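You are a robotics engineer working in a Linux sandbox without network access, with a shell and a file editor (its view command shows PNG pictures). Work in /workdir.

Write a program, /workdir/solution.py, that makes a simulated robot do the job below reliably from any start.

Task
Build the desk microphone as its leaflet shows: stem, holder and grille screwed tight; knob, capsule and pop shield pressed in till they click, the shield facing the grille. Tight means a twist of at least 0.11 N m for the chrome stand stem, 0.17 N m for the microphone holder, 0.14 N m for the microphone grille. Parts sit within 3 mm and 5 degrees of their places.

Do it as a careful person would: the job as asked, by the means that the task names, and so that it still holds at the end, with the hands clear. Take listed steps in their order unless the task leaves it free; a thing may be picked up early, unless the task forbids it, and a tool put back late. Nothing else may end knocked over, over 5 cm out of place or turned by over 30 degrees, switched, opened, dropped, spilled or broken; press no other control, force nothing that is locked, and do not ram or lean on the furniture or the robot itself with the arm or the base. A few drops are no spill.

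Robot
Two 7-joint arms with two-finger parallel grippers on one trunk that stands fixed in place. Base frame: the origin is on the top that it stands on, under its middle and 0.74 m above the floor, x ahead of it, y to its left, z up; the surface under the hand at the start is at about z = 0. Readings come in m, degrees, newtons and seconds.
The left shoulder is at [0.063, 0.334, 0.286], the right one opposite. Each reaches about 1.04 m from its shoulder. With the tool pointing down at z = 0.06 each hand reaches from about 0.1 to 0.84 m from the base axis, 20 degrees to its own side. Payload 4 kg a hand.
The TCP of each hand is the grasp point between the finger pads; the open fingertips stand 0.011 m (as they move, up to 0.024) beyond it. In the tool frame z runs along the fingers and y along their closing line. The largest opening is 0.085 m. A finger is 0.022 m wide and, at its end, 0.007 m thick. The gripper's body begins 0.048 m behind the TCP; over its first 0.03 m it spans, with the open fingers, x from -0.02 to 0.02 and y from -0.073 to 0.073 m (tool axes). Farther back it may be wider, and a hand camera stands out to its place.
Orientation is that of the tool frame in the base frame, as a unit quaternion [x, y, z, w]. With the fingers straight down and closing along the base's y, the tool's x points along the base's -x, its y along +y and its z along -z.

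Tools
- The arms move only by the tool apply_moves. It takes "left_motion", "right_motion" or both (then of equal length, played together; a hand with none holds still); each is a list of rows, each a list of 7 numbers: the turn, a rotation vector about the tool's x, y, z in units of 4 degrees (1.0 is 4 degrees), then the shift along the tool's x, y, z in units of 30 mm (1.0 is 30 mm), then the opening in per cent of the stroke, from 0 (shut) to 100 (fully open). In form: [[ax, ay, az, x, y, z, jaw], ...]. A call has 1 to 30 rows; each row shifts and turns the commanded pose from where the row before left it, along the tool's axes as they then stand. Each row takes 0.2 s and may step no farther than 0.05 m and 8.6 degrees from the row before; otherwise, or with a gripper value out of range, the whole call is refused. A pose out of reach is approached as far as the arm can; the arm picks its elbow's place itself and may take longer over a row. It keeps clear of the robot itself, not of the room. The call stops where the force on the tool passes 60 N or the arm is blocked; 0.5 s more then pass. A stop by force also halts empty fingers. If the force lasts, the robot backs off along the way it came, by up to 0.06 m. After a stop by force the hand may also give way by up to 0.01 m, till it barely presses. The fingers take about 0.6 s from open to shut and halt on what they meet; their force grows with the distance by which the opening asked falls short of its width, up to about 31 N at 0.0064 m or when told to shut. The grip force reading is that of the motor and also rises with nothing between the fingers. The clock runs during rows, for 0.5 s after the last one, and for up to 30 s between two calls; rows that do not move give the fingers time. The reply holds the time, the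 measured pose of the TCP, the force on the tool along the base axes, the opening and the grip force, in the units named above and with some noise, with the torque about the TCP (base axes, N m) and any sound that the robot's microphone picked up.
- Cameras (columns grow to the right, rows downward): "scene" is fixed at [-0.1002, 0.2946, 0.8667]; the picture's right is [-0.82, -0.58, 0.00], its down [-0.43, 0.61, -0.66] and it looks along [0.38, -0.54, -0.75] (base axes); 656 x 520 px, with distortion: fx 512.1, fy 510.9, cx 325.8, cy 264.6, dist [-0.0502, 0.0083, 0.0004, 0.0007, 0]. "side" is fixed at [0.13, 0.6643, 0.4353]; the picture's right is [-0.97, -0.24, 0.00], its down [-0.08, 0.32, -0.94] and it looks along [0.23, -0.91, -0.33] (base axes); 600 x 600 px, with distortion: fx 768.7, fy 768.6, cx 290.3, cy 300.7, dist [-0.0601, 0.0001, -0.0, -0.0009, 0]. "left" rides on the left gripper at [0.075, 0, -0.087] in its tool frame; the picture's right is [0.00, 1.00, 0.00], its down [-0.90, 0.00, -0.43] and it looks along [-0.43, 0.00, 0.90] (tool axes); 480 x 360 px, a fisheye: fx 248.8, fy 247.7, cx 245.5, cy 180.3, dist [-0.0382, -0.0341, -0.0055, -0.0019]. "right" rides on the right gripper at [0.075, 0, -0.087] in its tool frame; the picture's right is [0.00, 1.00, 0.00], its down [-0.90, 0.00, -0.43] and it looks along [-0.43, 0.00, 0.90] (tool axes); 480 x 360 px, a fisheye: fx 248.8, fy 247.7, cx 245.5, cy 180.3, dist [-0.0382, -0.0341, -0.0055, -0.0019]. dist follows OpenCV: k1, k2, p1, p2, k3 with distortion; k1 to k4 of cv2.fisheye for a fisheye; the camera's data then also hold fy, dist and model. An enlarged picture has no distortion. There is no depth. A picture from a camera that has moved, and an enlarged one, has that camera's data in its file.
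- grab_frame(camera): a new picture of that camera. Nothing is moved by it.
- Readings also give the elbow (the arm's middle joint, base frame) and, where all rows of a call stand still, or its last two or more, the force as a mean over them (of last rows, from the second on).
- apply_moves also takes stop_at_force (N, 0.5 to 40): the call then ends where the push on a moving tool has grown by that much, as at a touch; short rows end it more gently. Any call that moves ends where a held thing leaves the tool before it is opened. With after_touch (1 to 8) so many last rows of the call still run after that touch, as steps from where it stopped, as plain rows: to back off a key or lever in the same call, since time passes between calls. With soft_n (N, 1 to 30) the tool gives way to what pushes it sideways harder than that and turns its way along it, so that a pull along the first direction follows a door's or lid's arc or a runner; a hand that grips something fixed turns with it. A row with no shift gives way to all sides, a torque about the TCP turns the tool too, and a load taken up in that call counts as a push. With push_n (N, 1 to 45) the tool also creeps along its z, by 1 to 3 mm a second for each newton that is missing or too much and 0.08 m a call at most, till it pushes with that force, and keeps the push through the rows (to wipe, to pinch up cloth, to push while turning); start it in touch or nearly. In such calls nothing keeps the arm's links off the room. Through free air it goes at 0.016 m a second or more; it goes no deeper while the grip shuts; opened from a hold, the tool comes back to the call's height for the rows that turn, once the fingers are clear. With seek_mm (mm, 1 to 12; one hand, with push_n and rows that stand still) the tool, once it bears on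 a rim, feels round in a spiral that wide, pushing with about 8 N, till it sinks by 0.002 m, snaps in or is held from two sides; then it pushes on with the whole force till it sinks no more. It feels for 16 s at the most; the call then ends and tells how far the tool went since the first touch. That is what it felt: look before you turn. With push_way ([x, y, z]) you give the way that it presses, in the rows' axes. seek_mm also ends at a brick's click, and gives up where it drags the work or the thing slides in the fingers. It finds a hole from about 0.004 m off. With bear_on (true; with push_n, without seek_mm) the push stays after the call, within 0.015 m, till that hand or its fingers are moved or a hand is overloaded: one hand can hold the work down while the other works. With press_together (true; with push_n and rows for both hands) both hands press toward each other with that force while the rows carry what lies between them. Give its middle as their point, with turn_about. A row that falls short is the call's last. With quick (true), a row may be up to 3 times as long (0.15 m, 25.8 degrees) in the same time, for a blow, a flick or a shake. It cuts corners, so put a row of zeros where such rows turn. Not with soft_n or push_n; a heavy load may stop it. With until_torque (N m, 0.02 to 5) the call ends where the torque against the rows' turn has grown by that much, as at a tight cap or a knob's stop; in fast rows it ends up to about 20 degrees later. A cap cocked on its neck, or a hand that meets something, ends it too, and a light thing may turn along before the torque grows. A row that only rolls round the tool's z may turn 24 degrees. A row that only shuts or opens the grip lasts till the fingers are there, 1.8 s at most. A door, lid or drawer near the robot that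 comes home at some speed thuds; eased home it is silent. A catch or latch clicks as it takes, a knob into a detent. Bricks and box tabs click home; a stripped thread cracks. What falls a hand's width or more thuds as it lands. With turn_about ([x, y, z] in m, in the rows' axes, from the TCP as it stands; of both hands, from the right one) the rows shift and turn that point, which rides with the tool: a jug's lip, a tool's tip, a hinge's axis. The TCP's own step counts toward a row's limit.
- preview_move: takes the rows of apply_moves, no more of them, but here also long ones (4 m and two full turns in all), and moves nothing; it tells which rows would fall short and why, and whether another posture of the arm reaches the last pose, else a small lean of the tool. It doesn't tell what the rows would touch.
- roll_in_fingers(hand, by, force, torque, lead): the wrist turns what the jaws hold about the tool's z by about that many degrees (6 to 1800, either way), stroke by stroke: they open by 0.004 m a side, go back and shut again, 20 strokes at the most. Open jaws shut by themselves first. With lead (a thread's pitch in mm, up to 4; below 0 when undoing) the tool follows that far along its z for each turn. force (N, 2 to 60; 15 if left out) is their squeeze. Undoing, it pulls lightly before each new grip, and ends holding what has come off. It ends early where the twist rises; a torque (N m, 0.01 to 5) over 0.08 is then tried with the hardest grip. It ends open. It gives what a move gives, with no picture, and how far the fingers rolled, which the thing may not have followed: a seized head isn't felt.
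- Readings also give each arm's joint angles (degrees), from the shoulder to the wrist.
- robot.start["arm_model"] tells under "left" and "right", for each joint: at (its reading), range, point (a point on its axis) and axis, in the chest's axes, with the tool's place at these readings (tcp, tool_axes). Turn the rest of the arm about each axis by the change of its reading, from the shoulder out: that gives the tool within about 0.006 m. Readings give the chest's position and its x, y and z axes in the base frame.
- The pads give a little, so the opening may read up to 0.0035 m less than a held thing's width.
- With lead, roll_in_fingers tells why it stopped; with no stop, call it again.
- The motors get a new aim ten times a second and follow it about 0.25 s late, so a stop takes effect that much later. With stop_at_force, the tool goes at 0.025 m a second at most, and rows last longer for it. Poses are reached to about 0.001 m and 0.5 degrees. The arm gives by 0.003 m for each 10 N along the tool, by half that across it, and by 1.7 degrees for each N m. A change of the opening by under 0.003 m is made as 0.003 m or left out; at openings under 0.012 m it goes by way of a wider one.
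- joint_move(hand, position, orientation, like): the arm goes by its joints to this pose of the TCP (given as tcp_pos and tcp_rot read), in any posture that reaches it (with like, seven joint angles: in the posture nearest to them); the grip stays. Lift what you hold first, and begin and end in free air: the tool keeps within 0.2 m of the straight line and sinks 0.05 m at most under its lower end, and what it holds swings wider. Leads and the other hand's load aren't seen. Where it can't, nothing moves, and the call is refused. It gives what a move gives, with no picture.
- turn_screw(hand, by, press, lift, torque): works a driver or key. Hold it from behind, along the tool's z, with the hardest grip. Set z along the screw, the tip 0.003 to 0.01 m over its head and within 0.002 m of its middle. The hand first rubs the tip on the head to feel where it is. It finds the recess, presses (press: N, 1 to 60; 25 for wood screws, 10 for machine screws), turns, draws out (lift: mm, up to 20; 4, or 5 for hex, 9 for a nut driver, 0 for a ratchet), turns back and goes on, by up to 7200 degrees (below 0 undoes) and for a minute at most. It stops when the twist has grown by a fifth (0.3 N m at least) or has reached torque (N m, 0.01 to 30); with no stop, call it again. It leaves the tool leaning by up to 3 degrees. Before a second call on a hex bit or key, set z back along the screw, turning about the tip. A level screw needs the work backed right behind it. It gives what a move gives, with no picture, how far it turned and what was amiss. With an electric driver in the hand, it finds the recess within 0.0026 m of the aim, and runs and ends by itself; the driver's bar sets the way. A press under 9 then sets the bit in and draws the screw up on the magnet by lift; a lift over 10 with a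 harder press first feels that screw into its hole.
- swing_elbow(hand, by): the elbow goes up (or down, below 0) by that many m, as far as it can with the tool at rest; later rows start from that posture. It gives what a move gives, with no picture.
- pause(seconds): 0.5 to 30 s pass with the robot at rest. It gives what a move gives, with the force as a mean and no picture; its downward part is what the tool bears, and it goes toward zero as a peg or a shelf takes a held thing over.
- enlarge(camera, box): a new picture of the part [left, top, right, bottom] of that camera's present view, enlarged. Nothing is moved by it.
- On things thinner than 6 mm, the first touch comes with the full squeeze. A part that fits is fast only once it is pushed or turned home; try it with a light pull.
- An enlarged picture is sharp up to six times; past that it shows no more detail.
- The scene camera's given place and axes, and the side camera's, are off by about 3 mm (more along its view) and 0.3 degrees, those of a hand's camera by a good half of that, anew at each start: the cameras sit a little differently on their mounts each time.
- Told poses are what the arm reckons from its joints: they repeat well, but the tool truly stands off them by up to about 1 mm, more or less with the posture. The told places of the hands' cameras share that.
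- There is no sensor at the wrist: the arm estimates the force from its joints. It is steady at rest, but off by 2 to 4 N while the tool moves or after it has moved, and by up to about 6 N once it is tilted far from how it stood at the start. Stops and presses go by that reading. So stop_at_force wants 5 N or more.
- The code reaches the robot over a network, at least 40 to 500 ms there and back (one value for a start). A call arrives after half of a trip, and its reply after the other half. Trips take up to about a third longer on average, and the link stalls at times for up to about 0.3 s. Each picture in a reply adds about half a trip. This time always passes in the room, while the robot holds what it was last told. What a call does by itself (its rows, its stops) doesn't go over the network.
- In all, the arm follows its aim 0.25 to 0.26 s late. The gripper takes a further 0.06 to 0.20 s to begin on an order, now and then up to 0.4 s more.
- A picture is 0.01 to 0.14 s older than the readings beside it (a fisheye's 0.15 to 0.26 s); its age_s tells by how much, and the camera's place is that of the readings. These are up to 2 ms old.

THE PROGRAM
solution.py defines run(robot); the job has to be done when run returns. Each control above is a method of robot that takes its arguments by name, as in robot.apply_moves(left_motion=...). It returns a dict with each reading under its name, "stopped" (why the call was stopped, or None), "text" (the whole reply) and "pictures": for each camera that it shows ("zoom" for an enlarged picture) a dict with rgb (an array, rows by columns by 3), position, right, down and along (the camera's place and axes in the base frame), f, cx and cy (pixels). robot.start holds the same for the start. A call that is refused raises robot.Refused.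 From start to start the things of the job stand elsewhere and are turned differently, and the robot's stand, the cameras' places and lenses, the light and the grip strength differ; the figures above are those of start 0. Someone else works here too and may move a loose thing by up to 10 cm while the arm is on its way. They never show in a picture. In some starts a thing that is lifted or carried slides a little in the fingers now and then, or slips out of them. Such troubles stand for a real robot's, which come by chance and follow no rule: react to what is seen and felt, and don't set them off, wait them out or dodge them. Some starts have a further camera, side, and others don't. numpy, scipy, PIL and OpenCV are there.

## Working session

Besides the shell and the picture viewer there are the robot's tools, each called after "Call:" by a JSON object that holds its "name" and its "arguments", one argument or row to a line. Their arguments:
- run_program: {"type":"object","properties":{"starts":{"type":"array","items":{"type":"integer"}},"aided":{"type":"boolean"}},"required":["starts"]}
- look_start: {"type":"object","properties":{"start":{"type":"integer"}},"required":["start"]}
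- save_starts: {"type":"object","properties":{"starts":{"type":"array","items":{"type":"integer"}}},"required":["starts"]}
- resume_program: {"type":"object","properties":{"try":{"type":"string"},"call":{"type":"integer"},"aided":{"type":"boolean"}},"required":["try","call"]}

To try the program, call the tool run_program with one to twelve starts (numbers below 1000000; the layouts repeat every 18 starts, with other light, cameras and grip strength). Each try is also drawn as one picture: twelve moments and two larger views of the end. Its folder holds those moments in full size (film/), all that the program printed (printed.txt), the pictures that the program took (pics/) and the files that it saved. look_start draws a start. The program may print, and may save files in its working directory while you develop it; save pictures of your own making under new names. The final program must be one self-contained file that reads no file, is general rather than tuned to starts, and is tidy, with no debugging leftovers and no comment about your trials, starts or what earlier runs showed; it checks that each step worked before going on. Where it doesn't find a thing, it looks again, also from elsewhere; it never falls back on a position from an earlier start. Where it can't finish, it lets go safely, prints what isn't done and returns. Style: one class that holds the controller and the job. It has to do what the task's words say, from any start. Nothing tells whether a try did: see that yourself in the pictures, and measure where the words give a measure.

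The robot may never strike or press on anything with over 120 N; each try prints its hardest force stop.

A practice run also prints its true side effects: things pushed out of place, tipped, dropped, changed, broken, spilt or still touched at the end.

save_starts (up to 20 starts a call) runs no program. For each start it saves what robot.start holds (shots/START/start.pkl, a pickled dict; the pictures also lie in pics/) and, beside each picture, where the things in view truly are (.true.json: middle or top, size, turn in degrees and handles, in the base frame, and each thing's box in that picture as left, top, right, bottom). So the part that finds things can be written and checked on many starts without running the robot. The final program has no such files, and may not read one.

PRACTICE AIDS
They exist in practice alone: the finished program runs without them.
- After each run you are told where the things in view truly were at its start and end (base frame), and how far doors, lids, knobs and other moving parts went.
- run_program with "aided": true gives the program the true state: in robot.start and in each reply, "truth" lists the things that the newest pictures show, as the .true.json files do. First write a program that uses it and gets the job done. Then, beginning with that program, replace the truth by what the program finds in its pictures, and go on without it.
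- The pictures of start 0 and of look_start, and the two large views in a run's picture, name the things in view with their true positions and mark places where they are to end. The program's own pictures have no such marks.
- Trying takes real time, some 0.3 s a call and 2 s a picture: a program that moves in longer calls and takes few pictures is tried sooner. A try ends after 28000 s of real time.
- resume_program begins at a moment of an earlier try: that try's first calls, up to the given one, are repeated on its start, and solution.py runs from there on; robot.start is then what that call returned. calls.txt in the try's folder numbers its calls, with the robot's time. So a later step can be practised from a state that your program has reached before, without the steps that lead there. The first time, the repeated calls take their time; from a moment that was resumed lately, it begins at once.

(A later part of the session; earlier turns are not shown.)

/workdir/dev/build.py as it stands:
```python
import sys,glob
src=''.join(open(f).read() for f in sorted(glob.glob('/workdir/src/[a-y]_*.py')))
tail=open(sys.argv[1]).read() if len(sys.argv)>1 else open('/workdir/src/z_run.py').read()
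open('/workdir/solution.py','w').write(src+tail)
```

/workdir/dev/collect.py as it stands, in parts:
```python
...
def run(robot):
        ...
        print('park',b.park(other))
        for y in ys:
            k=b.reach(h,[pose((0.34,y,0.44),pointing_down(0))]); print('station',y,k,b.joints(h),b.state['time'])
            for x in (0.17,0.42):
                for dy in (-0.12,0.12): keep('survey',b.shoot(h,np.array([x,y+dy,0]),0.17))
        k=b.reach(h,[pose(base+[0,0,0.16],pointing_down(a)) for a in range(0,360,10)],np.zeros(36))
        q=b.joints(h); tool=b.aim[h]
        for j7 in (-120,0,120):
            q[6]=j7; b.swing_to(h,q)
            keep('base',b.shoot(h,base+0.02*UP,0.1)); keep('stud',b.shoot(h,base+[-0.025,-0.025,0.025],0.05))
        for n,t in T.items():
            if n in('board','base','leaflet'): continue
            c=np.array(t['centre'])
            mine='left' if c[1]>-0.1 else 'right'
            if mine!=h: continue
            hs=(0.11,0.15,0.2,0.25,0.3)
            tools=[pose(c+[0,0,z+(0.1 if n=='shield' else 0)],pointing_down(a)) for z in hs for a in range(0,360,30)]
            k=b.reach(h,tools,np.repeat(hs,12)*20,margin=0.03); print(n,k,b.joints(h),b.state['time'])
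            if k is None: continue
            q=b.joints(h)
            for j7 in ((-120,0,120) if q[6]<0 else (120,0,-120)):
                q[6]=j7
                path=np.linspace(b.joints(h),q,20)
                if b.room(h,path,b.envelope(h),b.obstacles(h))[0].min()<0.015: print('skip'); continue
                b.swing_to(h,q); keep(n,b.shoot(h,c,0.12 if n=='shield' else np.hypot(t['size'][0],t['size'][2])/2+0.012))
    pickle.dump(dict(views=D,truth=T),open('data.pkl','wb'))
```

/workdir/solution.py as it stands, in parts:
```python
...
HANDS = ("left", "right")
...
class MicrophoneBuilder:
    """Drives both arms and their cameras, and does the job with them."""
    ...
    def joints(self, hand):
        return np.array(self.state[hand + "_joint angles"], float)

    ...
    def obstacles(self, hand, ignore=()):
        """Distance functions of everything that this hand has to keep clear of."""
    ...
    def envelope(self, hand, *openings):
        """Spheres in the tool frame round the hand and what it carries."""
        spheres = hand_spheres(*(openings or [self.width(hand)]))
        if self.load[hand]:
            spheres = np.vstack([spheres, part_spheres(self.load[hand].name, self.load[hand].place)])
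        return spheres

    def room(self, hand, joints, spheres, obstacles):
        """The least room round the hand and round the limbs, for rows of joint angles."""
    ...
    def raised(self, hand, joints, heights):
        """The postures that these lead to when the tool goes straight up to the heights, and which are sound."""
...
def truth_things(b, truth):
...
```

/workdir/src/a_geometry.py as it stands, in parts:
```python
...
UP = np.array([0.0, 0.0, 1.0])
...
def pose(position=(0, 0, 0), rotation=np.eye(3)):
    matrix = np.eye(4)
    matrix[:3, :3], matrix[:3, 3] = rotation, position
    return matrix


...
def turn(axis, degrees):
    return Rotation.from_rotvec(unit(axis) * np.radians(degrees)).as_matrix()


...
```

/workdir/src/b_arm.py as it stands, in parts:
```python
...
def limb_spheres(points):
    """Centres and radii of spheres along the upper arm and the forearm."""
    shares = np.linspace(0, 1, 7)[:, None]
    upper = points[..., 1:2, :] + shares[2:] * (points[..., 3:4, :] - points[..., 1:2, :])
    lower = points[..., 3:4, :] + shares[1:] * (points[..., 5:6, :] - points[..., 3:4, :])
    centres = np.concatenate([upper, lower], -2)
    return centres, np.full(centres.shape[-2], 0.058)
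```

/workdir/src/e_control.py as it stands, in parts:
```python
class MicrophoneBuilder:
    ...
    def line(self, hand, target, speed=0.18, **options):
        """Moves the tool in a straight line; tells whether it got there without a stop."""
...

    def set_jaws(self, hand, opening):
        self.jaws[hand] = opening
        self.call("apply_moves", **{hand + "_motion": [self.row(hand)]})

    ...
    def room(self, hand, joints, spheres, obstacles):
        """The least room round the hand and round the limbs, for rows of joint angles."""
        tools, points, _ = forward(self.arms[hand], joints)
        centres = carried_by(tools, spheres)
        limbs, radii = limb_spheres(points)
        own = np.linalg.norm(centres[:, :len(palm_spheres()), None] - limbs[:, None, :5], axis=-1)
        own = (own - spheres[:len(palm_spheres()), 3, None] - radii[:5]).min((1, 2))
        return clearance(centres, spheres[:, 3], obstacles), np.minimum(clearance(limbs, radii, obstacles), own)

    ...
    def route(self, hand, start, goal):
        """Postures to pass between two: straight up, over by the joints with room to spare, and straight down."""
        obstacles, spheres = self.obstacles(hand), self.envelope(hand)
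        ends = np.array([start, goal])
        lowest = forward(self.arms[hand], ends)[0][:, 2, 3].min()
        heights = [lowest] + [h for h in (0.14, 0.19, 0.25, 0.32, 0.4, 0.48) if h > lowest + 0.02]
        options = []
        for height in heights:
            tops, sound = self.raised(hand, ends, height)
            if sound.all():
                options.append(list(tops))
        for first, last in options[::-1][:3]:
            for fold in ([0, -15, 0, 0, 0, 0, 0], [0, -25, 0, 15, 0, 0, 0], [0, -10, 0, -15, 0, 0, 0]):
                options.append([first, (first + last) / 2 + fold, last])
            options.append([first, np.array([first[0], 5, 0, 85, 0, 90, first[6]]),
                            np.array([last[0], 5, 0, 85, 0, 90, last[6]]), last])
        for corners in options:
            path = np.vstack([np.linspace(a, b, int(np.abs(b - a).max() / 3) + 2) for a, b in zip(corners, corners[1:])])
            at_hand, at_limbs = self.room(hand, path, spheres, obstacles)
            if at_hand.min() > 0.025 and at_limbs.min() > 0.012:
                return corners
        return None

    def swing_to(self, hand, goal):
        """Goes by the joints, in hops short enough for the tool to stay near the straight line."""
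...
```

Call:
{"name": "run_program", "arguments": {
  "starts": [0,7],
  "aided": true
}}

```text
start 0: the program ran to its end; ended at 164 s after 81 calls; force stops 0; side effects: none; picture: runs/006_start0/film.png
truly, at the start (base frame, m): teal microphone body middle [0.182, -0.075, 0.047], turned 81.0 degrees; orange channel ring middle [0.1, -0.044, 0.006], turned 101.0 degrees; chrome stand stem middle [0.451, -0.193, 0.01], turned -101.0 degrees; microphone holder middle [0.211, 0.092, 0.035], turned -107.0 degrees; gold capsule middle [0.267, -0.474, 0.014], turned 172.0 degrees; microphone grille middle [0.169, -0.381, 0.02], turned 134.0 degrees; orange gain knob middle [0.453, -0.338, 0.009], turned 48.0 degrees; pop shield middle [0.377, -0.382, 0.129], turned -90.0 degrees; microphone leaflet middle [0.602, -0.155, 0.133], turned -91.0 degrees; microphone base middle [0.335, -0.15, 0.028], turned -90.0 degrees; microphone board middle [0.32, -0.15, 0.013], turned -90.0 degrees
truly, at the end (base frame, m): teal microphone body middle [0.182, -0.075, 0.047], turned 81.0 degrees; orange channel ring middle [0.1, -0.044, 0.006], turned 101.0 degrees; chrome stand stem middle [0.451, -0.193, 0.01], turned -101.0 degrees; microphone holder middle [0.211, 0.092, 0.035], turned -107.0 degrees; gold capsule middle [0.267, -0.474, 0.014], turned 172.0 degrees; microphone grille middle [0.169, -0.381, 0.02], turned 134.0 degrees; orange gain knob middle [0.453, -0.338, 0.009], turned 48.0 degrees; pop shield middle [0.377, -0.382, 0.129], turned -90.0 degrees; microphone leaflet middle [0.602, -0.155, 0.133], turned -91.0 degrees; microphone base middle [0.335, -0.15, 0.028], turned -90.0 degrees; microphone board middle [0.32, -0.15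, 0.013], turned -90.0 degrees
['base', 'board', 'body', 'capsule', 'grille', 'holder', 'knob', 'leaflet', 'ring', 'shield', 'stem']
park True
station 0.33 None [ 33.8  30.  -11.7  56.5   5.8  94.  136.5] 4.3
station 0.08 None [ 33.8  30.  -11.7  56.5   5.8  94.  136.5] 5.5
body None [ 32.1  30.2 -15.   56.6   7.3  93.9 118.8] 38.8
ring None [ 32.1  30.2 -15.   56.6   7.3  93.9 118.8] 38.8
holder None [ 32.1  30.2 -15.   56.6   7.3  93.9 118.8] 38.8
park False
station -0.17 None [-64.2   6.    3.3  83.   -0.2  91.  -82.7] 38.8
station -0.42 0 [-18.3  -2.3  -0.4  84.3   0.2  98.   17.8] 48.6
stem 16 [ 18.2  24.3  -1.6 105.2   1.1  50.6  99.7] 80.2
capsule 7 [ -32.3   11.3    3.2  136.2   -0.9   32.7 -113.8] 106.7
grille None [-35.2  11.4  -0.3 136.1   0.4  32.6 118.2] 125.4
knob 26 [ -2.1  17.8  -1.  104.3   0.4  58.1  61. ] 132.8
skip
skip
shield 11 [ -5.    1.4   4.5  99.2   0.   79.3 -20.6] 140.0

start 7: the program ran to its end; ended at 182 s after 85 calls; force stops 0; side effects: none; picture: runs/006_start7/film.png
truly, at the start (base frame, m): teal microphone body middle [0.153, 0.168, 0.047], turned 130.0 degrees; orange channel ring middle [0.209, -0.042, 0.018], turned -101.0 degrees; chrome stand stem middle [0.217, 0.242, 0.021], turned -90.0 degrees; microphone holder middle [0.243, 0.353, 0.025], turned -4.0 degrees; gold capsule middle [0.168, -0.227, 0.014], turned -157.0 degrees; microphone grille middle [0.226, -0.2, 0.033], turned -169.0 degrees; orange gain knob middle [0.306, -0.296, 0.021], turned -39.0 degrees; pop shield middle [0.377, -0.232, 0.129], turned -90.0 degrees; microphone leaflet middle [0.592, -0.012, 0.133], turned -86.0 degrees; microphone base middle [0.335, 0.0, 0.028], turned -90.0 degrees; microphone board middle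 [0.32, 0.0, 0.013], turned -90.0 degrees; blue shorts middle [0.476, 0.478, 0.034], its own corners (two of the hem, then the upper outer ends) [[0.485, 0.527, 0.001], [0.366, 0.52, 0.001], [0.354, 0.413, 0.004], [0.503, 0.387, 0.003]], the middle of its top edge [0.398, 0.458, 0.001], 18% lying open
truly, at the end (base frame, m): teal microphone body middle [0.153, 0.168, 0.047], turned 130.0 degrees; orange channel ring middle [0.209, -0.042, 0.018], turned -101.0 degrees; chrome stand stem middle [0.217, 0.242, 0.021], turned -90.0 degrees; microphone holder middle [0.243, 0.353, 0.025], turned -4.0 degrees; gold capsule middle [0.168, -0.227, 0.014], turned -157.0 degrees; microphone grille middle [0.226, -0.2, 0.033], turned -169.0 degrees; orange gain knob middle [0.306, -0.296, 0.021], turned -39.0 degrees; pop shield middle [0.377, -0.232, 0.129], turned -90.0 degrees; microphone leaflet middle [0.592, -0.012, 0.133], turned -86.0 degrees; microphone base middle [0.335, 0.0, 0.028], turned -90.0 degrees; microphone board middle [0.32, 0.0, 0.013], turned -90.0 degrees
['base', 'board', 'body', 'capsule', 'grille', 'holder', 'knob', 'leaflet', 'ring', 'shield', 'stem']
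park False
station 0.33 0 [-4.2 -4.  -3.5 86.1 -0.3 98.1  0.6] 8.8
station 0.08 0 [ 40.1   9.   -1.7  72.3   0.2  98.8 -41.8] 14.8
body 19 [ 58.4  -8.   -1.1 136.6  -0.3  51.4  90.5] 47.0
ring 13 [ 66.6  22.   -1.6 107.2   0.5  50.8 -98.4] 71.1
stem 20 [ 27.9  -5.7  -0.8 141.2   0.   44.2  91.3] 95.0
holder 16 [  -6.4   -5.6    0.9  140.     0.2   45.4 -113. ] 119.1
park True
station -0.17 None [-44.   37.9 -86.   91.3  37.8  86.5 136.4] 143.3
station -0.42 None [-44.   37.8 -86.   91.3  37.8  86.5 136.4] 144.7
capsule None [-44.   37.5 -85.4  91.3  37.3  86.1 120.5] 181.0
grille None [-44.   37.5 -85.4  91.3  37.3  86.1 120.5] 181.0
knob None [-44.   37.5 -85.4  91.3  37.3  86.1 120.5] 181.0
shield None [-44.   37.5 -85.4  91.3  37.3  86.1 120.5] 181.0
```

```bash
cd /workdir; ls -la --time-style=full-iso runs/*/data.pkl runs/00[67]*/solution.py
```

```text
-rw-r--r-- 1 agent agent 25599389 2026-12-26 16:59:43.594855566 +0000 runs/006_start0/data.pkl
-rw-r--r-- 1 agent agent    28898 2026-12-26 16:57:47.344142571 +0000 runs/006_start0/solution.py
-rw-r--r-- 1 agent agent 26291177 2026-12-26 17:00:00.422856181 +0000 runs/006_start7/data.pkl
-rw-r--r-- 1 agent agent    28898 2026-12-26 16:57:47.097814696 +0000 runs/006_start7/solution.py
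```

```bash
cd /workdir; cat > /tmp/t.py <<'E'
import sys; sys.path.insert(0,'/workdir')
from solution import *
np.set_printoptions(precision=3,suppress=True,linewidth=150)
import glob
for s in (0,7):
    d=pickle.load(open(f'/workdir/shots/{s}/start.pkl','rb'))
    b=MicrophoneBuilder(SimpleNamespace(start=d))
    truth_things(b,sum([json.load(open(f))['things'] for f in glob.glob(f'shots/{s}/pics/*.true.json')],[]))
    for h in HANDS:
        q=b.joints(h)[None]; print(s,h,q,b.room(h,q,b.envelope(h),b.obstacles(h)))
        print([round(float(min(b.room(h,q,b.envelope(h),[o]))[0]),3) for o in b.obstacles(h)])
        for hh in (0.32,0.4,0.48): print(b.raised(h,q,hh))
E
python3 /tmp/t.py; cat runs/006_start0/calls.txt | head -8;  cat runs/006_start7/calls.txt | head -8
```

```text
0 left [[ 33.8  30.  -11.7  56.5   5.8  94.  136.5]] (array([0.2]), array([0.012]))
[0.199, 0.199, 0.199, 0.199, 0.012, 0.199, 0.199, 0.199, 0.199, 0.199, 0.199, 0.199, 0.199, 0.199, 0.199, 0.199, 0.199, 0.199, 0.199, 0.199, 0.199, 0.199, 0.199, 0.199, 0.199]
(array([[ 33.8,  30. , -11.7,  56.5,   5.8,  94. , 136.5]]), array([ True]))
(array([[ 34.396,  30.769, -11.7  ,  48.54 ,   6.035, 101.159, 136.748]]), array([ True]))
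(array([[ 37.273,  37.753, -11.7  ,  19.936,   8.435, 122.608, 138.058]]), array([False]))
0 right [[  12.8   23.4   54.3   75.6  -18.8   90.2 -140.9]] (array([0.144]), array([0.016]))
[0.198, 0.198, 0.198, 0.198, 0.198, 0.198, 0.198, 0.197, 0.198, 0.016, 0.198, 0.198, 0.198, 0.198, 0.198, 0.198, 0.198, 0.195, 0.144, 0.198, 0.198, 0.198, 0.198, 0.198, 0.182]
(array([[  12.8,   23.4,   54.3,   75.6,  -18.8,   90.2, -140.9]]), array([ True]))
(array([[  11.205,   23.154,   54.3  ,   68.09 ,  -18.772,   97.466, -141.715]]), array([ True]))
(array([[   4.677,   25.308,   54.3  ,   48.888,  -22.314,  113.968, -142.596]]), array([False]))
7 left [[  5.4  17.7 -29.1  83.3   8.6  81.1 145.4]] (array([0.188]), array([0.022]))
[0.198, 0.198, 0.198, 0.198, 0.022, 0.198, 0.198, 0.198, 0.198, 0.198, 0.198, 0.198, 0.198, 0.198, 0.198, 0.198, 0.198, 0.198, 0.198, 0.188, 0.198, 0.198, 0.198, 0.198, 0.198]
(array([[  5.4,  17.7, -29.1,  83.3,   8.6,  81.1, 145.4]]), array([ True]))
(array([[  6.406,  17.039, -29.1  ,  71.422,   8.202,  93.433, 146.142]]), array([ True]))
(array([[  9.599,  19.283, -29.1  ,  53.347,   9.795, 109.272, 146.02 ]]), array([ True]))
7 right [[-44.   37.8 -86.1  91.3  37.8  86.6 136.3]] (array([0.078]), array([0.009]))
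[0.186, 0.186, 0.186, 0.186, 0.186, 0.186, 0.186, 0.186, 0.186, 0.009, 0.186, 0.186, 0.186, 0.186, 0.186, 0.186, 0.186, 0.122, 0.078, 0.181, 0.186, 0.186, 0.186, 0.186, 0.186]
(array([[-43.984,  36.018, -86.1  ,  88.133,  35.95 ,  89.236, 138.251]]), array([ True]))
(array([[-41.642,  31.868, -86.1  ,  74.718,  32.467, 100.92 , 143.11 ]]), array([ True]))
(array([[-34.032,  31.011, -86.1  ,  57.28 ,  34.814, 115.722, 145.379]]), array([False]))
1 4.3 s joint_move
2 5.5 s pause
3 5.6 s enlarge
4 5.9 s enlarge
5 6.1 s enlarge
6 6.4 s enlarge
7 6.6 s enlarge
8 6.8 s enlarge
1 8.8 s joint_move
2 10.1 s pause
3 10.4 s enlarge
4 10.8 s enlarge
5 11.2 s enlarge
6 11.6 s enlarge
7 14.8 s joint_move
8 16.1 s pause
```

```bash
cd /workdir; python3 - <<'E'
import re
p='src/b_arm.py'; s=open(p).read()
s=s.replace("shares[2:] * (points[..., 3:4, :] - points[..., 1:2, :])","shares[3:] * (points[..., 3:4, :] - points[..., 1:2, :])")
open(p,'w').write(s)
p='src/e_control.py'; s=open(p).read()
s=s.replace("limbs[:, None, :5]","limbs[:, None, :4]").replace("radii[:5]","radii[:4]")
s=s.replace("""        for corners in options:
            path""","""        at_hand, at_limbs = self.room(hand, ends, spheres, obstacles)
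        wanted = min(0.012, at_limbs.min() - 0.003)
        for corners in options:
            path""").replace("at_limbs.min() > 0.012:","at_limbs.min() > wanted:")
s=s.replace('''    def set_jaws(''','''    def roll(self, hand, degrees):
        """Turns the tool about its own axis, by any angle."""
        parts = int(abs(degrees) // 170) + 1
        return all(self.line(hand, self.aim[hand] @ pose(rotation=turn(UP, degrees / parts))) for _ in range(parts))

    def set_jaws(''')
open(p,'w').write(s)
p='dev/collect.py'; s=open(p).read()
s=s.replace("q[6]=j7; b.swing_to(h,q)\n","b.roll(h,(j7-b.joints(h)[6])*(1 if h=='left' else -1)); print(b.joints(h))\n")
s=s.replace("b.swing_to(h,q); keep","b.roll(h,(j7-b.joints(h)[6])*(1 if h=='left' else -1)); keep")
open(p,'w').write(s)
E
python3 dev/build.py dev/collect.py; rm -r runs/006*
```

```text
(no output)
```

Call:
{"name": "run_program", "arguments": {
  "starts": [0,1,2,4,7,10],
  "aided": true
}}

```text
start 0: the program ran to its end; ended at 165 s after 120 calls; force stops 0; side effects: none; picture: runs/007_start0/film.png
truly, at the start (base frame, m): teal microphone body middle [0.182, -0.075, 0.047], turned 81.0 degrees; orange channel ring middle [0.1, -0.044, 0.006], turned 101.0 degrees; chrome stand stem middle [0.451, -0.193, 0.01], turned -101.0 degrees; microphone holder middle [0.211, 0.092, 0.035], turned -107.0 degrees; gold capsule middle [0.267, -0.474, 0.014], turned 172.0 degrees; microphone grille middle [0.169, -0.381, 0.02], turned 134.0 degrees; orange gain knob middle [0.453, -0.338, 0.009], turned 48.0 degrees; pop shield middle [0.377, -0.382, 0.129], turned -90.0 degrees; microphone leaflet middle [0.602, -0.155, 0.133], turned -91.0 degrees; microphone base middle [0.335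, -0.15, 0.028], turned -90.0 degrees; microphone board middle [0.32, -0.15, 0.013], turned -90.0 degrees
truly, at the end (base frame, m): teal microphone body middle [0.182, -0.075, 0.047], turned 81.0 degrees; orange channel ring middle [0.1, -0.044, 0.006], turned 101.0 degrees; chrome stand stem middle [0.451, -0.193, 0.01], turned -101.0 degrees; microphone holder middle [0.211, 0.092, 0.035], turned -107.0 degrees; gold capsule middle [0.267, -0.474, 0.014], turned 172.0 degrees; microphone grille middle [0.169, -0.381, 0.02], turned 134.0 degrees; orange gain knob middle [0.453, -0.338, 0.009], turned 48.0 degrees; pop shield middle [0.377, -0.382, 0.129], turned -90.0 degrees; microphone base middle [0.335, -0.15, 0.028], turned -90.0 degrees; microphone leaflet middle [0.602, -0.155, 0.133], turned -91.0 degrees; microphone board middle [0.32, -0.15, 0.013], turned -90.0 degrees
['base', 'board', 'body', 'capsule', 'grille', 'holder', 'knob', 'leaflet', 'ring', 'shield', 'stem']
park True
station 0.33 0 [ 5.6 -4.5  5.1 86.4  0.5 98.  -0.4] 12.0
station 0.08 0 [ 38.1   9.   -4.7  72.3   0.9  98.8 -42.5] 17.0
[ 94.6  60.4  81.8  76.6 -59.4  89.7 -80.3]
[ 74.7  40.8  26.8  75.7 -18.3  67.6 -25.9]
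[ 28.8  63.9 -81.4  73.2  62.4  89.9  66.5]
body 6 [ 72.9  25.4   0.  104.   -0.2  50.7 107.4] 38.2
skip
ring 11 [ 83.2  24.8  -0.8 115.7   0.7  39.5 -54.4] 50.8
skip
skip
skip
holder 0 [ 56.3  11.3  -1.1 129.5   0.3  39.  -57.5] 52.9
park True
station -0.17 0 [ 14.7   2.  -15.7  80.2   0.6  97.8 -30.3] 74.9
station -0.42 0 [-9.2 -2.6  8.4 84.7  0.3 97.9 17.4] 80.2
[ 91.8  46.5  97.8 120.9 -48.3  74.4 -60.2]
[ 79.   19.3  59.  120.8 -21.6  51.  -33.9]
[-10.4  22.7 -56.2 118.2  24.4  51.1  68.8]
stem 3 [ 19.4  28.    0.5 108.4  -0.4  43.7  71.6] 101.5
capsule 7 [ -33.6   11.4    1.9  136.1   -0.6   32.7 -113.8] 121.8
grille 48 [-24.4 -27.1   0.6 122.7   0.2  84.4  25. ] 142.1
skip
skip
knob 24 [ -2.   17.6  -0.7 104.7   0.2  57.6   1.1] 148.3
skip
skip
shield 11 [ -4.2   1.5   5.6  99.   -0.2  79.5 -20. ] 152.6

start 1: the program ran to its end; ended at 200 s after 131 calls; force stops 0; side effects: none; picture: runs/007_start1/film.png
truly, at the start (base frame, m): teal microphone body middle [0.264, 0.325, 0.047], turned -160.0 degrees; orange channel ring middle [0.444, 0.261, 0.015], turned 160.0 degrees; chrome stand stem middle [0.155, 0.146, 0.01], turned 172.0 degrees; microphone holder middle [0.305, 0.244, 0.035], turned 28.0 degrees; gold capsule middle [0.347, -0.315, 0.014], turned 82.0 degrees; microphone grille middle [0.47, -0.129, 0.026], turned 7.0 degrees; orange gain knob middle [0.162, -0.154, 0.009], turned 99.0 degrees; pop shield middle [0.377, -0.232, 0.129], turned -90.0 degrees; microphone leaflet middle [0.59, -0.011, 0.133], turned -91.0 degrees; microphone base middle [0.335, 0.0, 0.028], turned -90.0 degrees; microphone board middle [0.32, 0.0, 0.013], turned -90.0 degrees; blue shorts middle [0.476, 0.478, 0.034], its own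 corners (two of the hem, then the upper outer ends) [[0.485, 0.527, 0.001], [0.366, 0.52, 0.001], [0.354, 0.412, 0.004], [0.503, 0.386, 0.003]], the middle of its top edge [0.398, 0.458, 0.001], 18% lying open
truly, at the end (base frame, m): teal microphone body middle [0.264, 0.325, 0.047], turned -160.0 degrees; orange channel ring middle [0.444, 0.261, 0.015], turned 160.0 degrees; chrome stand stem middle [0.155, 0.146, 0.01], turned 172.0 degrees; microphone holder middle [0.267, 0.166, 0.035], turned 30.0 degrees; gold capsule middle [0.347, -0.315, 0.014], turned 82.0 degrees; microphone grille middle [0.47, -0.129, 0.026], turned 7.0 degrees; orange gain knob middle [0.162, -0.154, 0.009], turned 99.0 degrees; pop shield middle [0.377, -0.232, 0.129], turned -90.0 degrees; microphone base middle [0.335, 0.0, 0.028], turned -90.0 degrees; microphone leaflet middle [0.59, -0.011, 0.133], turned -91.0 degrees; microphone board middle [0.32, 0.0, 0.013], turned -90.0 degrees
['base', 'board', 'body', 'capsule', 'grille', 'holder', 'knob', 'leaflet', 'ring', 'shield', 'stem']
park True
station 0.33 0 [-2.  -4.3 -1.6 86.2 -0.1 97.9  0.7] 13.7
station 0.08 0 [ 39.5   9.1  -2.8  72.2   0.7  98.8 -42. ] 19.4
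[ 97.7  50.1  85.6 103.3 -51.4  78.2 -69.4]
[ 72.3  26.5  31.8 102.4 -16.7  55.5 -33.5]
[  6.2  53.  -82.3 100.2  54.4  77.3  53.8]
body 11 [-37.1   1.2 -38.1 138.8   1.1  40.   28. ] 41.1
ring 3 [ 10.5  25.    1.1 112.7  -1.1  42.2 -98.8] 56.2
stem 22 [ 59.6   0.   -2.8 138.8   0.   41.1  -2.5] 75.0
holder 8 [ 18.1   9.   -0.6 132.9  -0.4  38.2 101.5] 90.9
park True
station -0.17 0 [ 14.9   1.9 -15.2  80.4   0.4  97.8 -30.1] 119.6
station -0.42 0 [-8.9 -2.8  8.7 84.8  0.4 97.7 17.7] 125.7
[ 98.1  59.3  96.3 103.6 -58.8  88.2 -63.3]
[ 87.4  32.7  56.1 103.1 -30.9  60.9 -26.4]
[ 12.6  38.1 -59.4 100.5  36.8  63.   55.1]
capsule 27 [ -3.4   4.5  -6.7 121.    0.9  54.7  86.1] 153.0
skip
skip
skip
grille 4 [24.1 31.1 -2.6 98.8  1.7 50.4 92.4] 158.5
skip
knob 14 [ 5.710e+01 -1.000e-01 -2.100e+00  1.393e+02 -2.000e-01  4.090e+01
  7.000e-01] 172.7
shield 9 [ 1.690e+01  3.000e+00  1.000e-01  9.760e+01 -1.000e-01  7.930e+01
 -1.068e+02] 189.1

start 2: the program ran to its end; ended at 165 s after 121 calls; force stops 0; side effects: none; picture: runs/007_start2/film.png
truly, at the start (base frame, m): teal microphone body middle [0.142, 0.199, 0.021], turned -87.0 degrees; orange channel ring middle [0.194, 0.054, 0.015], turned 161.0 degrees; chrome stand stem middle [0.424, -0.179, 0.022], turned -43.0 degrees; microphone holder middle [0.308, 0.106, 0.035], turned 174.0 degrees; gold capsule middle [0.452, -0.27, 0.014], turned 104.0 degrees; microphone grille middle [0.176, -0.263, 0.021], turned -94.0 degrees; orange gain knob middle [0.339, -0.38, 0.009], turned 147.0 degrees; pop shield middle [0.377, -0.282, 0.129], turned -90.0 degrees; microphone leaflet middle [0.59, -0.041, 0.133], turned -92.0 degrees; microphone base middle [0.335, -0.05, 0.028], turned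 -90.0 degrees; microphone board middle [0.32, -0.05, 0.013], turned -90.0 degrees
truly, at the end (base frame, m): teal microphone body middle [0.142, 0.199, 0.021], turned -87.0 degrees; orange channel ring middle [0.194, 0.054, 0.015], turned 161.0 degrees; chrome stand stem middle [0.424, -0.179, 0.022], turned -43.0 degrees; microphone holder middle [0.308, 0.106, 0.035], turned 174.0 degrees; gold capsule middle [0.452, -0.27, 0.014], turned 104.0 degrees; microphone grille middle [0.176, -0.263, 0.021], turned -94.0 degrees; orange gain knob middle [0.339, -0.38, 0.009], turned 147.0 degrees; pop shield middle [0.377, -0.282, 0.129], turned -90.0 degrees; microphone base middle [0.335, -0.05, 0.028], turned -90.0 degrees; microphone leaflet middle [0.59, -0.041, 0.133], turned -92.0 degrees; microphone board middle [0.32, -0.05, 0.013], turned -90.0 degrees
['base', 'board', 'body', 'capsule', 'grille', 'holder', 'knob', 'leaflet', 'ring', 'shield', 'stem']
park True
station 0.33 0 [ 4.4 -4.3  4.2 86.2  0.3 98.2  0. ] 11.9
station 0.08 0 [ 37.5   9.1  -5.2  72.2   0.8  98.8 -42.3] 16.9
[ 97.2  53.1  83.5  95.5 -53.4  81.4 -72.5]
[ 73.   31.1  29.1  94.5 -17.   58.9 -32. ]
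[ 14.2  58.1 -83.4  92.1  58.1  83.4  56. ]
body 34 [ 55.4 -16.   -1.9 136.6  -0.4  59.4   3.1] 40.0
ring 1 [ 63.1  16.7  -0.6 127.3   0.   35.8 -93.8] 54.2
holder 7 [ 39.9  17.4  -2.6 120.6   1.3  42.2 106.8] 74.4
park True
station -0.17 0 [ 20.8   2.   -9.5  80.1   0.6  98.1 -30.1] 100.5
station -0.42 0 [-17.6  -2.4   0.3  84.5   0.2  97.9  17.9] 105.8
[ 96.4  59.7 100.9 110.1 -57.8  88.8 -58.3]
[ 90.1  31.8  65.4 109.9 -33.5  60.3 -26.2]
[ 10.   29.3 -50.1 107.5  27.1  55.7  57.9]
stem 15 [ 21.   20.8  -1.8 108.1   0.9  51.   66.9] 127.1
skip
skip
capsule 24 [ 8.400e+00  1.770e+01  1.000e-01  1.036e+02 -2.000e-01  5.870e+01
 -8.100e+00] 135.4
skip
skip
grille 48 [ 29.2 -25.1  -0.3 121.8   0.   83.3 -29.2] 141.1
skip
skip
knob 25 [ -3.4   4.2   7.3 122.3  -0.4  53.8  40.9] 146.8
skip
skip
shield 4 [ -4.3   1.9 -13.4  98.7   0.7  79.4 110.6] 154.7

start 4: the program ran to its end; ended at 201 s after 141 calls; force stops 0; side effects: none; picture: runs/007_start4/film.png
truly, at the start (base frame, m): teal microphone body middle [0.13, 0.123, 0.047], turned 155.0 degrees; orange channel ring middle [0.373, 0.199, 0.018], turned -88.0 degrees; chrome stand stem middle [0.428, -0.035, 0.01], turned 147.0 degrees; microphone holder middle [0.266, 0.227, 0.035], turned 45.0 degrees; gold capsule middle [0.416, -0.16, 0.012], turned -87.0 degrees; microphone grille middle [0.193, -0.17, 0.033], turned 126.0 degrees; orange gain knob middle [0.11, -0.152, 0.009], turned 76.0 degrees; pop shield middle [0.327, -0.232, 0.129], turned -90.0 degrees; microphone leaflet middle [0.552, 0.029, 0.133], turned -93.0 degrees; microphone base middle [0.285, 0.0, 0.028], turned -90.0 degrees; microphone board middle [0.27, 0.0, 0.013], turned -90.0 degrees
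truly, at the end (base frame, m): teal microphone body middle [0.13, 0.123, 0.047], turned 155.0 degrees; orange channel ring middle [0.373, 0.199, 0.018], turned -88.0 degrees; chrome stand stem middle [0.428, -0.035, 0.01], turned 147.0 degrees; microphone holder middle [0.266, 0.227, 0.035], turned 45.0 degrees; gold capsule middle [0.416, -0.16, 0.012], turned -87.0 degrees; microphone grille middle [0.193, -0.17, 0.033], turned 126.0 degrees; orange gain knob middle [0.11, -0.152, 0.009], turned 76.0 degrees; pop shield middle [0.327, -0.232, 0.129], turned -90.0 degrees; microphone base middle [0.285, 0.0, 0.028], turned -90.0 degrees; microphone board middle [0.27, 0.0, 0.013], turned -90.0 degrees; microphone leaflet middle [0.552, 0.029, 0.133], turned -93.0 degrees
['base', 'board', 'body', 'capsule', 'grille', 'holder', 'knob', 'leaflet', 'ring', 'shield', 'stem']
park True
station 0.33 0 [-1.2 -4.3 -0.9 86.3  0.  97.9  0.5] 12.9
station 0.08 0 [ 40.1   8.9  -2.1  72.4   0.5  98.7 -41.9] 17.7
[  76.4   22.5   28.2  108.   -13.2   52.6 -106.6]
[ 16.8  33.2 -57.3 106.1  32.7  58.7 -45.1]
[  10.4   66.8 -100.8  105.7   64.7   93.3   88.5]
body 10 [ 62.7   2.5  -8.7 137.2   0.7  40.6 -11.8] 41.8
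ring 0 [ 21.9  20.   -0.7 121.1   0.4  39.2 -22.8] 61.6
stem 0 [ 44.2  38.9  -0.7  86.9   0.5  54.2 -44.9] 81.6
holder 7 [ 23.    5.5  -3.2 137.1   0.2  37.3 123.6] 95.8
park True
station -0.17 0 [ 15.4   2.  -14.8  80.2   0.5  97.9 -30.1] 121.2
station -0.42 0 [-8.4 -2.7  9.1 84.8  0.4 97.8 17.6] 126.3
[105.9  45.   84.2 108.9 -47.3  72.6 -69.7]
[ 77.5  23.   29.7 107.8 -13.9  53.1 -35.3]
[  8.8  51.  -83.8 105.8  53.1  75.1  54.2]
capsule 0 [ 24.4  25.9  -1.3 111.9   0.9  42.3 -26.2] 148.5
skip
skip
grille 1 [ 4.950e+01  3.100e+00 -5.000e-01  1.408e+02  1.000e-01  3.610e+01
 -2.010e+01] 160.0
knob 17 [ 37.7  -2.2 -34.6 141.1  -1.9  40.8  79.1] 175.9
shield 0 [ 17.3  -3.3  -2.2 104.   -0.3  79.3 -19.7] 189.9

start 7: the program ran to its end; ended at 163 s after 106 calls; force stops 0; side effects: none; picture: runs/007_start7/film.png
truly, at the start (base frame, m): teal microphone body middle [0.153, 0.168, 0.047], turned 130.0 degrees; orange channel ring middle [0.209, -0.042, 0.018], turned -101.0 degrees; chrome stand stem middle [0.217, 0.242, 0.021], turned -90.0 degrees; microphone holder middle [0.243, 0.353, 0.025], turned -4.0 degrees; gold capsule middle [0.168, -0.227, 0.014], turned -157.0 degrees; microphone grille middle [0.226, -0.2, 0.033], turned -169.0 degrees; orange gain knob middle [0.306, -0.296, 0.021], turned -39.0 degrees; pop shield middle [0.377, -0.232, 0.129], turned -90.0 degrees; microphone leaflet middle [0.592, -0.012, 0.133], turned -86.0 degrees; microphone base middle [0.335, 0.0, 0.028], turned -90.0 degrees; microphone board middle [0.32, 0.0, 0.013], turned -90.0 degrees; blue shorts middle [0.476, 0.478, 0.034], its own corners (two of the hem, then the upper outer ends) [[0.485, 0.527, 0.001], [0.366, 0.52, 0.001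], [0.354, 0.413, 0.004], [0.503, 0.387, 0.003]], the middle of its top edge [0.398, 0.458, 0.001], 18% lying open
truly, at the end (base frame, m): teal microphone body middle [0.153, 0.168, 0.047], turned 130.0 degrees; orange channel ring middle [0.209, -0.042, 0.018], turned -101.0 degrees; chrome stand stem middle [0.217, 0.242, 0.021], turned -90.0 degrees; microphone holder middle [0.243, 0.353, 0.025], turned -4.0 degrees; gold capsule middle [0.168, -0.227, 0.014], turned -157.0 degrees; microphone grille middle [0.226, -0.2, 0.033], turned -169.0 degrees; orange gain knob middle [0.306, -0.296, 0.021], turned -39.0 degrees; pop shield middle [0.377, -0.232, 0.129], turned -90.0 degrees; microphone base middle [0.335, 0.0, 0.028], turned -90.0 degrees; microphone board middle [0.32, 0.0, 0.013], turned -90.0 degrees
['base', 'board', 'body', 'capsule', 'grille', 'holder', 'knob', 'leaflet', 'ring', 'shield', 'stem']
park True
station 0.33 0 [-4.2 -4.2 -3.5 86.1 -0.2 98.   0.4] 13.0
station 0.08 0 [ 40.1   8.9  -1.9  72.3   0.3  98.7 -42.1] 19.1
[ 97.7  50.1  85.7 103.4 -51.6  78.1 -69.6]
[ 72.4  26.5  31.8 102.6 -16.6  55.3 -33.6]
[  6.5  53.  -82.1 100.   54.4  77.6  53.9]
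body 19 [ 57.2  -8.1  -1.9 136.7  -0.4  51.3  91. ] 42.9
ring 10 [ 67.   26.   -1.5 110.1   0.9  44.1  -9.2] 61.5
stem 20 [-10.6  -5.6 -35.4 140.   -4.6  44.9  98.7] 78.0
holder 13 [-53.9  -5.7 -41.6 138.6  -5.3  46.1 -13.7] 96.7
park True
station -0.17 0 [ 17.5   1.9 -12.8  80.2   0.6  97.9 -30.1] 119.7
station -0.42 0 [-6.4 -2.7 11.  84.8  0.5 97.9 17.5] 126.1
[ 93.9  39.8  70.9 103.4 -41.1  67.5 -78.7]
[ 58.5  24.6  11.7 102.1  -5.9  53.6 -33.9]
[  6.6  65.5 -96.8 100.1  64.7  91.5  55.5]
capsule 25 [ 43.1 -16.3  -0.3 138.3   0.2  58.  -13.4] 150.7
grille None [ 95.7 -22.6  34.8 139.   14.5  60.9  78. ] 162.4
knob None [ 95.7 -22.6  34.8 139.   14.5  60.9  78. ] 162.4
shield None [ 95.7 -22.6  34.8 139.   14.5  60.9  78. ] 162.4

start 10: the program ran to its end; ended at 214 s after 124 calls; force stops 0; side effects: none; picture: runs/007_start10/film.png
truly, at the start (base frame, m): teal microphone body middle [0.256, -0.014, 0.059], turned -11.0 degrees; orange channel ring middle [0.076, -0.217, 0.006], turned -175.0 degrees; chrome stand stem middle [0.421, -0.264, 0.01], turned 171.0 degrees; microphone holder middle [0.126, 0.076, 0.023], turned -115.0 degrees; gold capsule middle [0.178, -0.428, 0.026], turned 53.0 degrees; microphone grille middle [0.171, -0.329, 0.033], turned 58.0 degrees; orange gain knob middle [0.266, -0.48, 0.009], turned 97.0 degrees; pop shield middle [0.327, -0.382, 0.129], turned -90.0 degrees; microphone leaflet middle [0.53, -0.168, 0.133], turned -91.0 degrees; microphone base middle [0.285, -0.15, 0.028], turned -90.0 degrees; microphone board middle [0.27, -0.15, 0.013], turned -90.0 degrees
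truly, at the end (base frame, m): teal microphone body middle [0.256, -0.014, 0.059], turned -11.0 degrees; orange channel ring middle [0.076, -0.217, 0.006], turned -175.0 degrees; chrome stand stem middle [0.421, -0.264, 0.01], turned 171.0 degrees; microphone holder middle [0.126, 0.076, 0.023], turned -115.0 degrees; gold capsule middle [0.178, -0.428, 0.026], turned 53.0 degrees; microphone grille middle [0.171, -0.329, 0.033], turned 58.0 degrees; orange gain knob middle [0.266, -0.48, 0.009], turned 97.0 degrees; pop shield middle [0.327, -0.382, 0.129], turned -90.0 degrees; microphone leaflet middle [0.53, -0.168, 0.133], turned -91.0 degrees; microphone base middle [0.285, -0.15, 0.028], turned -90.0 degrees; microphone board middle [0.27, -0.15, 0.013], turned -90.0 degrees
['base', 'board', 'body', 'capsule', 'grille', 'holder', 'knob', 'leaflet', 'ring', 'shield', 'stem']
park True
station 0.33 0 [ 4.  -4.4  3.8 86.3  0.3 98.2 -0.4] 10.3
station 0.08 0 [ 40.2   9.1  -1.7  72.1   0.2  99.  -41.9] 17.7
[ 89.1  41.2  43.6  81.8 -29.4  68.5 -96.9]
[ 47.4  40.4 -31.1  79.6  21.4  66.  -39. ]
[ 31.8  57.4 -73.7  79.2  54.7  82.3  97.2]
body 6 [ 58.2  21.6  -2.8 107.7   1.5  51.  118.3] 48.4
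skip
holder 6 [ 76.6  11.    1.8 133.5  -0.9  35.7 106. ] 64.9
park True
station -0.17 0 [ 16.6   1.9 -13.7  80.2   0.6  97.9 -30.1] 97.5
station -0.42 0 [-7.2 -2.8 10.1 84.8  0.6 97.9 17.3] 105.1
[ 94.3  14.7  67.7 127.4 -18.5  48.3 -96.2]
[ 37.7   8.7  -1.1 125.7   0.6  45.5 -24.2]
[-21.   33.  -83.6 124.1  39.2  58.5  75. ]
ring 50 [ 77.8 -27.9  -1.7 125.6  -0.7  82.4 -19.2] 134.8
skip
skip
stem 1 [ 10.3  23.4   0.4 117.2  -0.5  39.4  20.3] 143.8
capsule 34 [-3.880e+01 -1.660e+01  1.400e+00  1.358e+02  1.000e-01  6.110e+01
 -2.020e+01] 168.1
grille 49 [  0.6 -28.7   0.3 121.    0.2  87.9  29.6] 187.4
skip
skip
knob 0 [-36.2  12.6   0.5 136.1  -0.6  31.5  37.2] 194.9
skip
skip
skip
shield 0 [-16.6  -5.   -4.6 105.3  -0.6  79.6  12.2] 199.2
```

```bash
cd /workdir; ls -la --time-style=full-iso runs/*/data.pkl runs/00[67]*/solution.py; df -h .
```

```text
-rw-r--r-- 1 agent agent 30442136 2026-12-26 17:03:57.846864859 +0000 runs/007_start0/data.pkl
-rw-r--r-- 1 agent agent    29371 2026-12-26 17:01:18.031706983 +0000 runs/007_start0/solution.py
-rw-r--r-- 1 agent agent 33209411 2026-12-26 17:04:20.654865692 +0000 runs/007_start1/data.pkl
-rw-r--r-- 1 agent agent    29371 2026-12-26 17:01:16.360730223 +0000 runs/007_start1/solution.py
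-rw-r--r-- 1 agent agent 30442136 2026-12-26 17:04:18.786865624 +0000 runs/007_start10/data.pkl
-rw-r--r-- 1 agent agent    29371 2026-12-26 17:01:14.993922294 +0000 runs/007_start10/solution.py
-rw-r--r-- 1 agent agent 30442124 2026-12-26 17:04:27.814865954 +0000 runs/007_start2/data.pkl
-rw-r--r-- 1 agent agent    29371 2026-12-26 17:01:53.998962069 +0000 runs/007_start2/solution.py
-rw-r--r-- 1 agent agent 34593059 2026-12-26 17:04:29.710866023 +0000 runs/007_start4/data.pkl
-rw-r--r-- 1 agent agent    29371 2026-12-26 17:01:19.576396001 +0000 runs/007_start4/solution.py
-rw-r--r-- 1 agent agent 29750291 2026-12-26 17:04:23.890865810 +0000 runs/007_start7/data.pkl
-rw-r--r-- 1 agent agent    29371 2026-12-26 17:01:53.841512719 +0000 runs/007_start7/solution.py
Filesystem      Size  Used Avail Use% Mounted on
/dev/vda        252G  1.8G   80G   3% /
```

```bash
cd /workdir; cat > dev/show.py <<'E'
import pickle, numpy as np, cv2, glob
def load(pat):
    return {int(f.split('start')[1].split('/')[0]):pickle.load(open(f,'rb')) for f in sorted(glob.glob(f'/workdir/runs/{pat}/data.pkl'))}
def mont(ims,n,S,out='/tmp/a.png',labels=None):
    ims=[cv2.resize(i,(S,S),interpolation=cv2.INTER_AREA if i.shape[0]>S else cv2.INTER_CUBIC) for i in ims]
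    if labels:
        for i,l in zip(ims,labels): cv2.putText(i,str(l),(3,14),0,0.45,(255,255,0),1)
    while len(ims)%n: ims.append(ims[0]*0)
    cv2.imwrite(out,np.vstack([np.hstack(ims[i:i+n]) for i in range(0,len(ims),n)])[...,::-1])
E
cat > /tmp/t.py <<'E'
import sys; sys.path.insert(0,'/workdir/dev')
from show import *
D=load('007*')
mont([v['rgb'] for v in D[2]['views'] if v['tag']=='survey'],6,300)
g=lambda s,t:[v['rgb'] for v in D[s]['views'] if v['tag']==t]
mont(g(2,'body')[:2]+g(7,'holder')[:2]+g(4,'capsule')[:1]+g(2,'ring')[:2]+g(1,'grille')[:1]+g(4,'grille')[:2]+g(4,'shield')[:1]+g(7,'stem')[:1],4,480,'/tmp/b.png')
E
python3 /tmp/t.py
```

```text
(no output)
```

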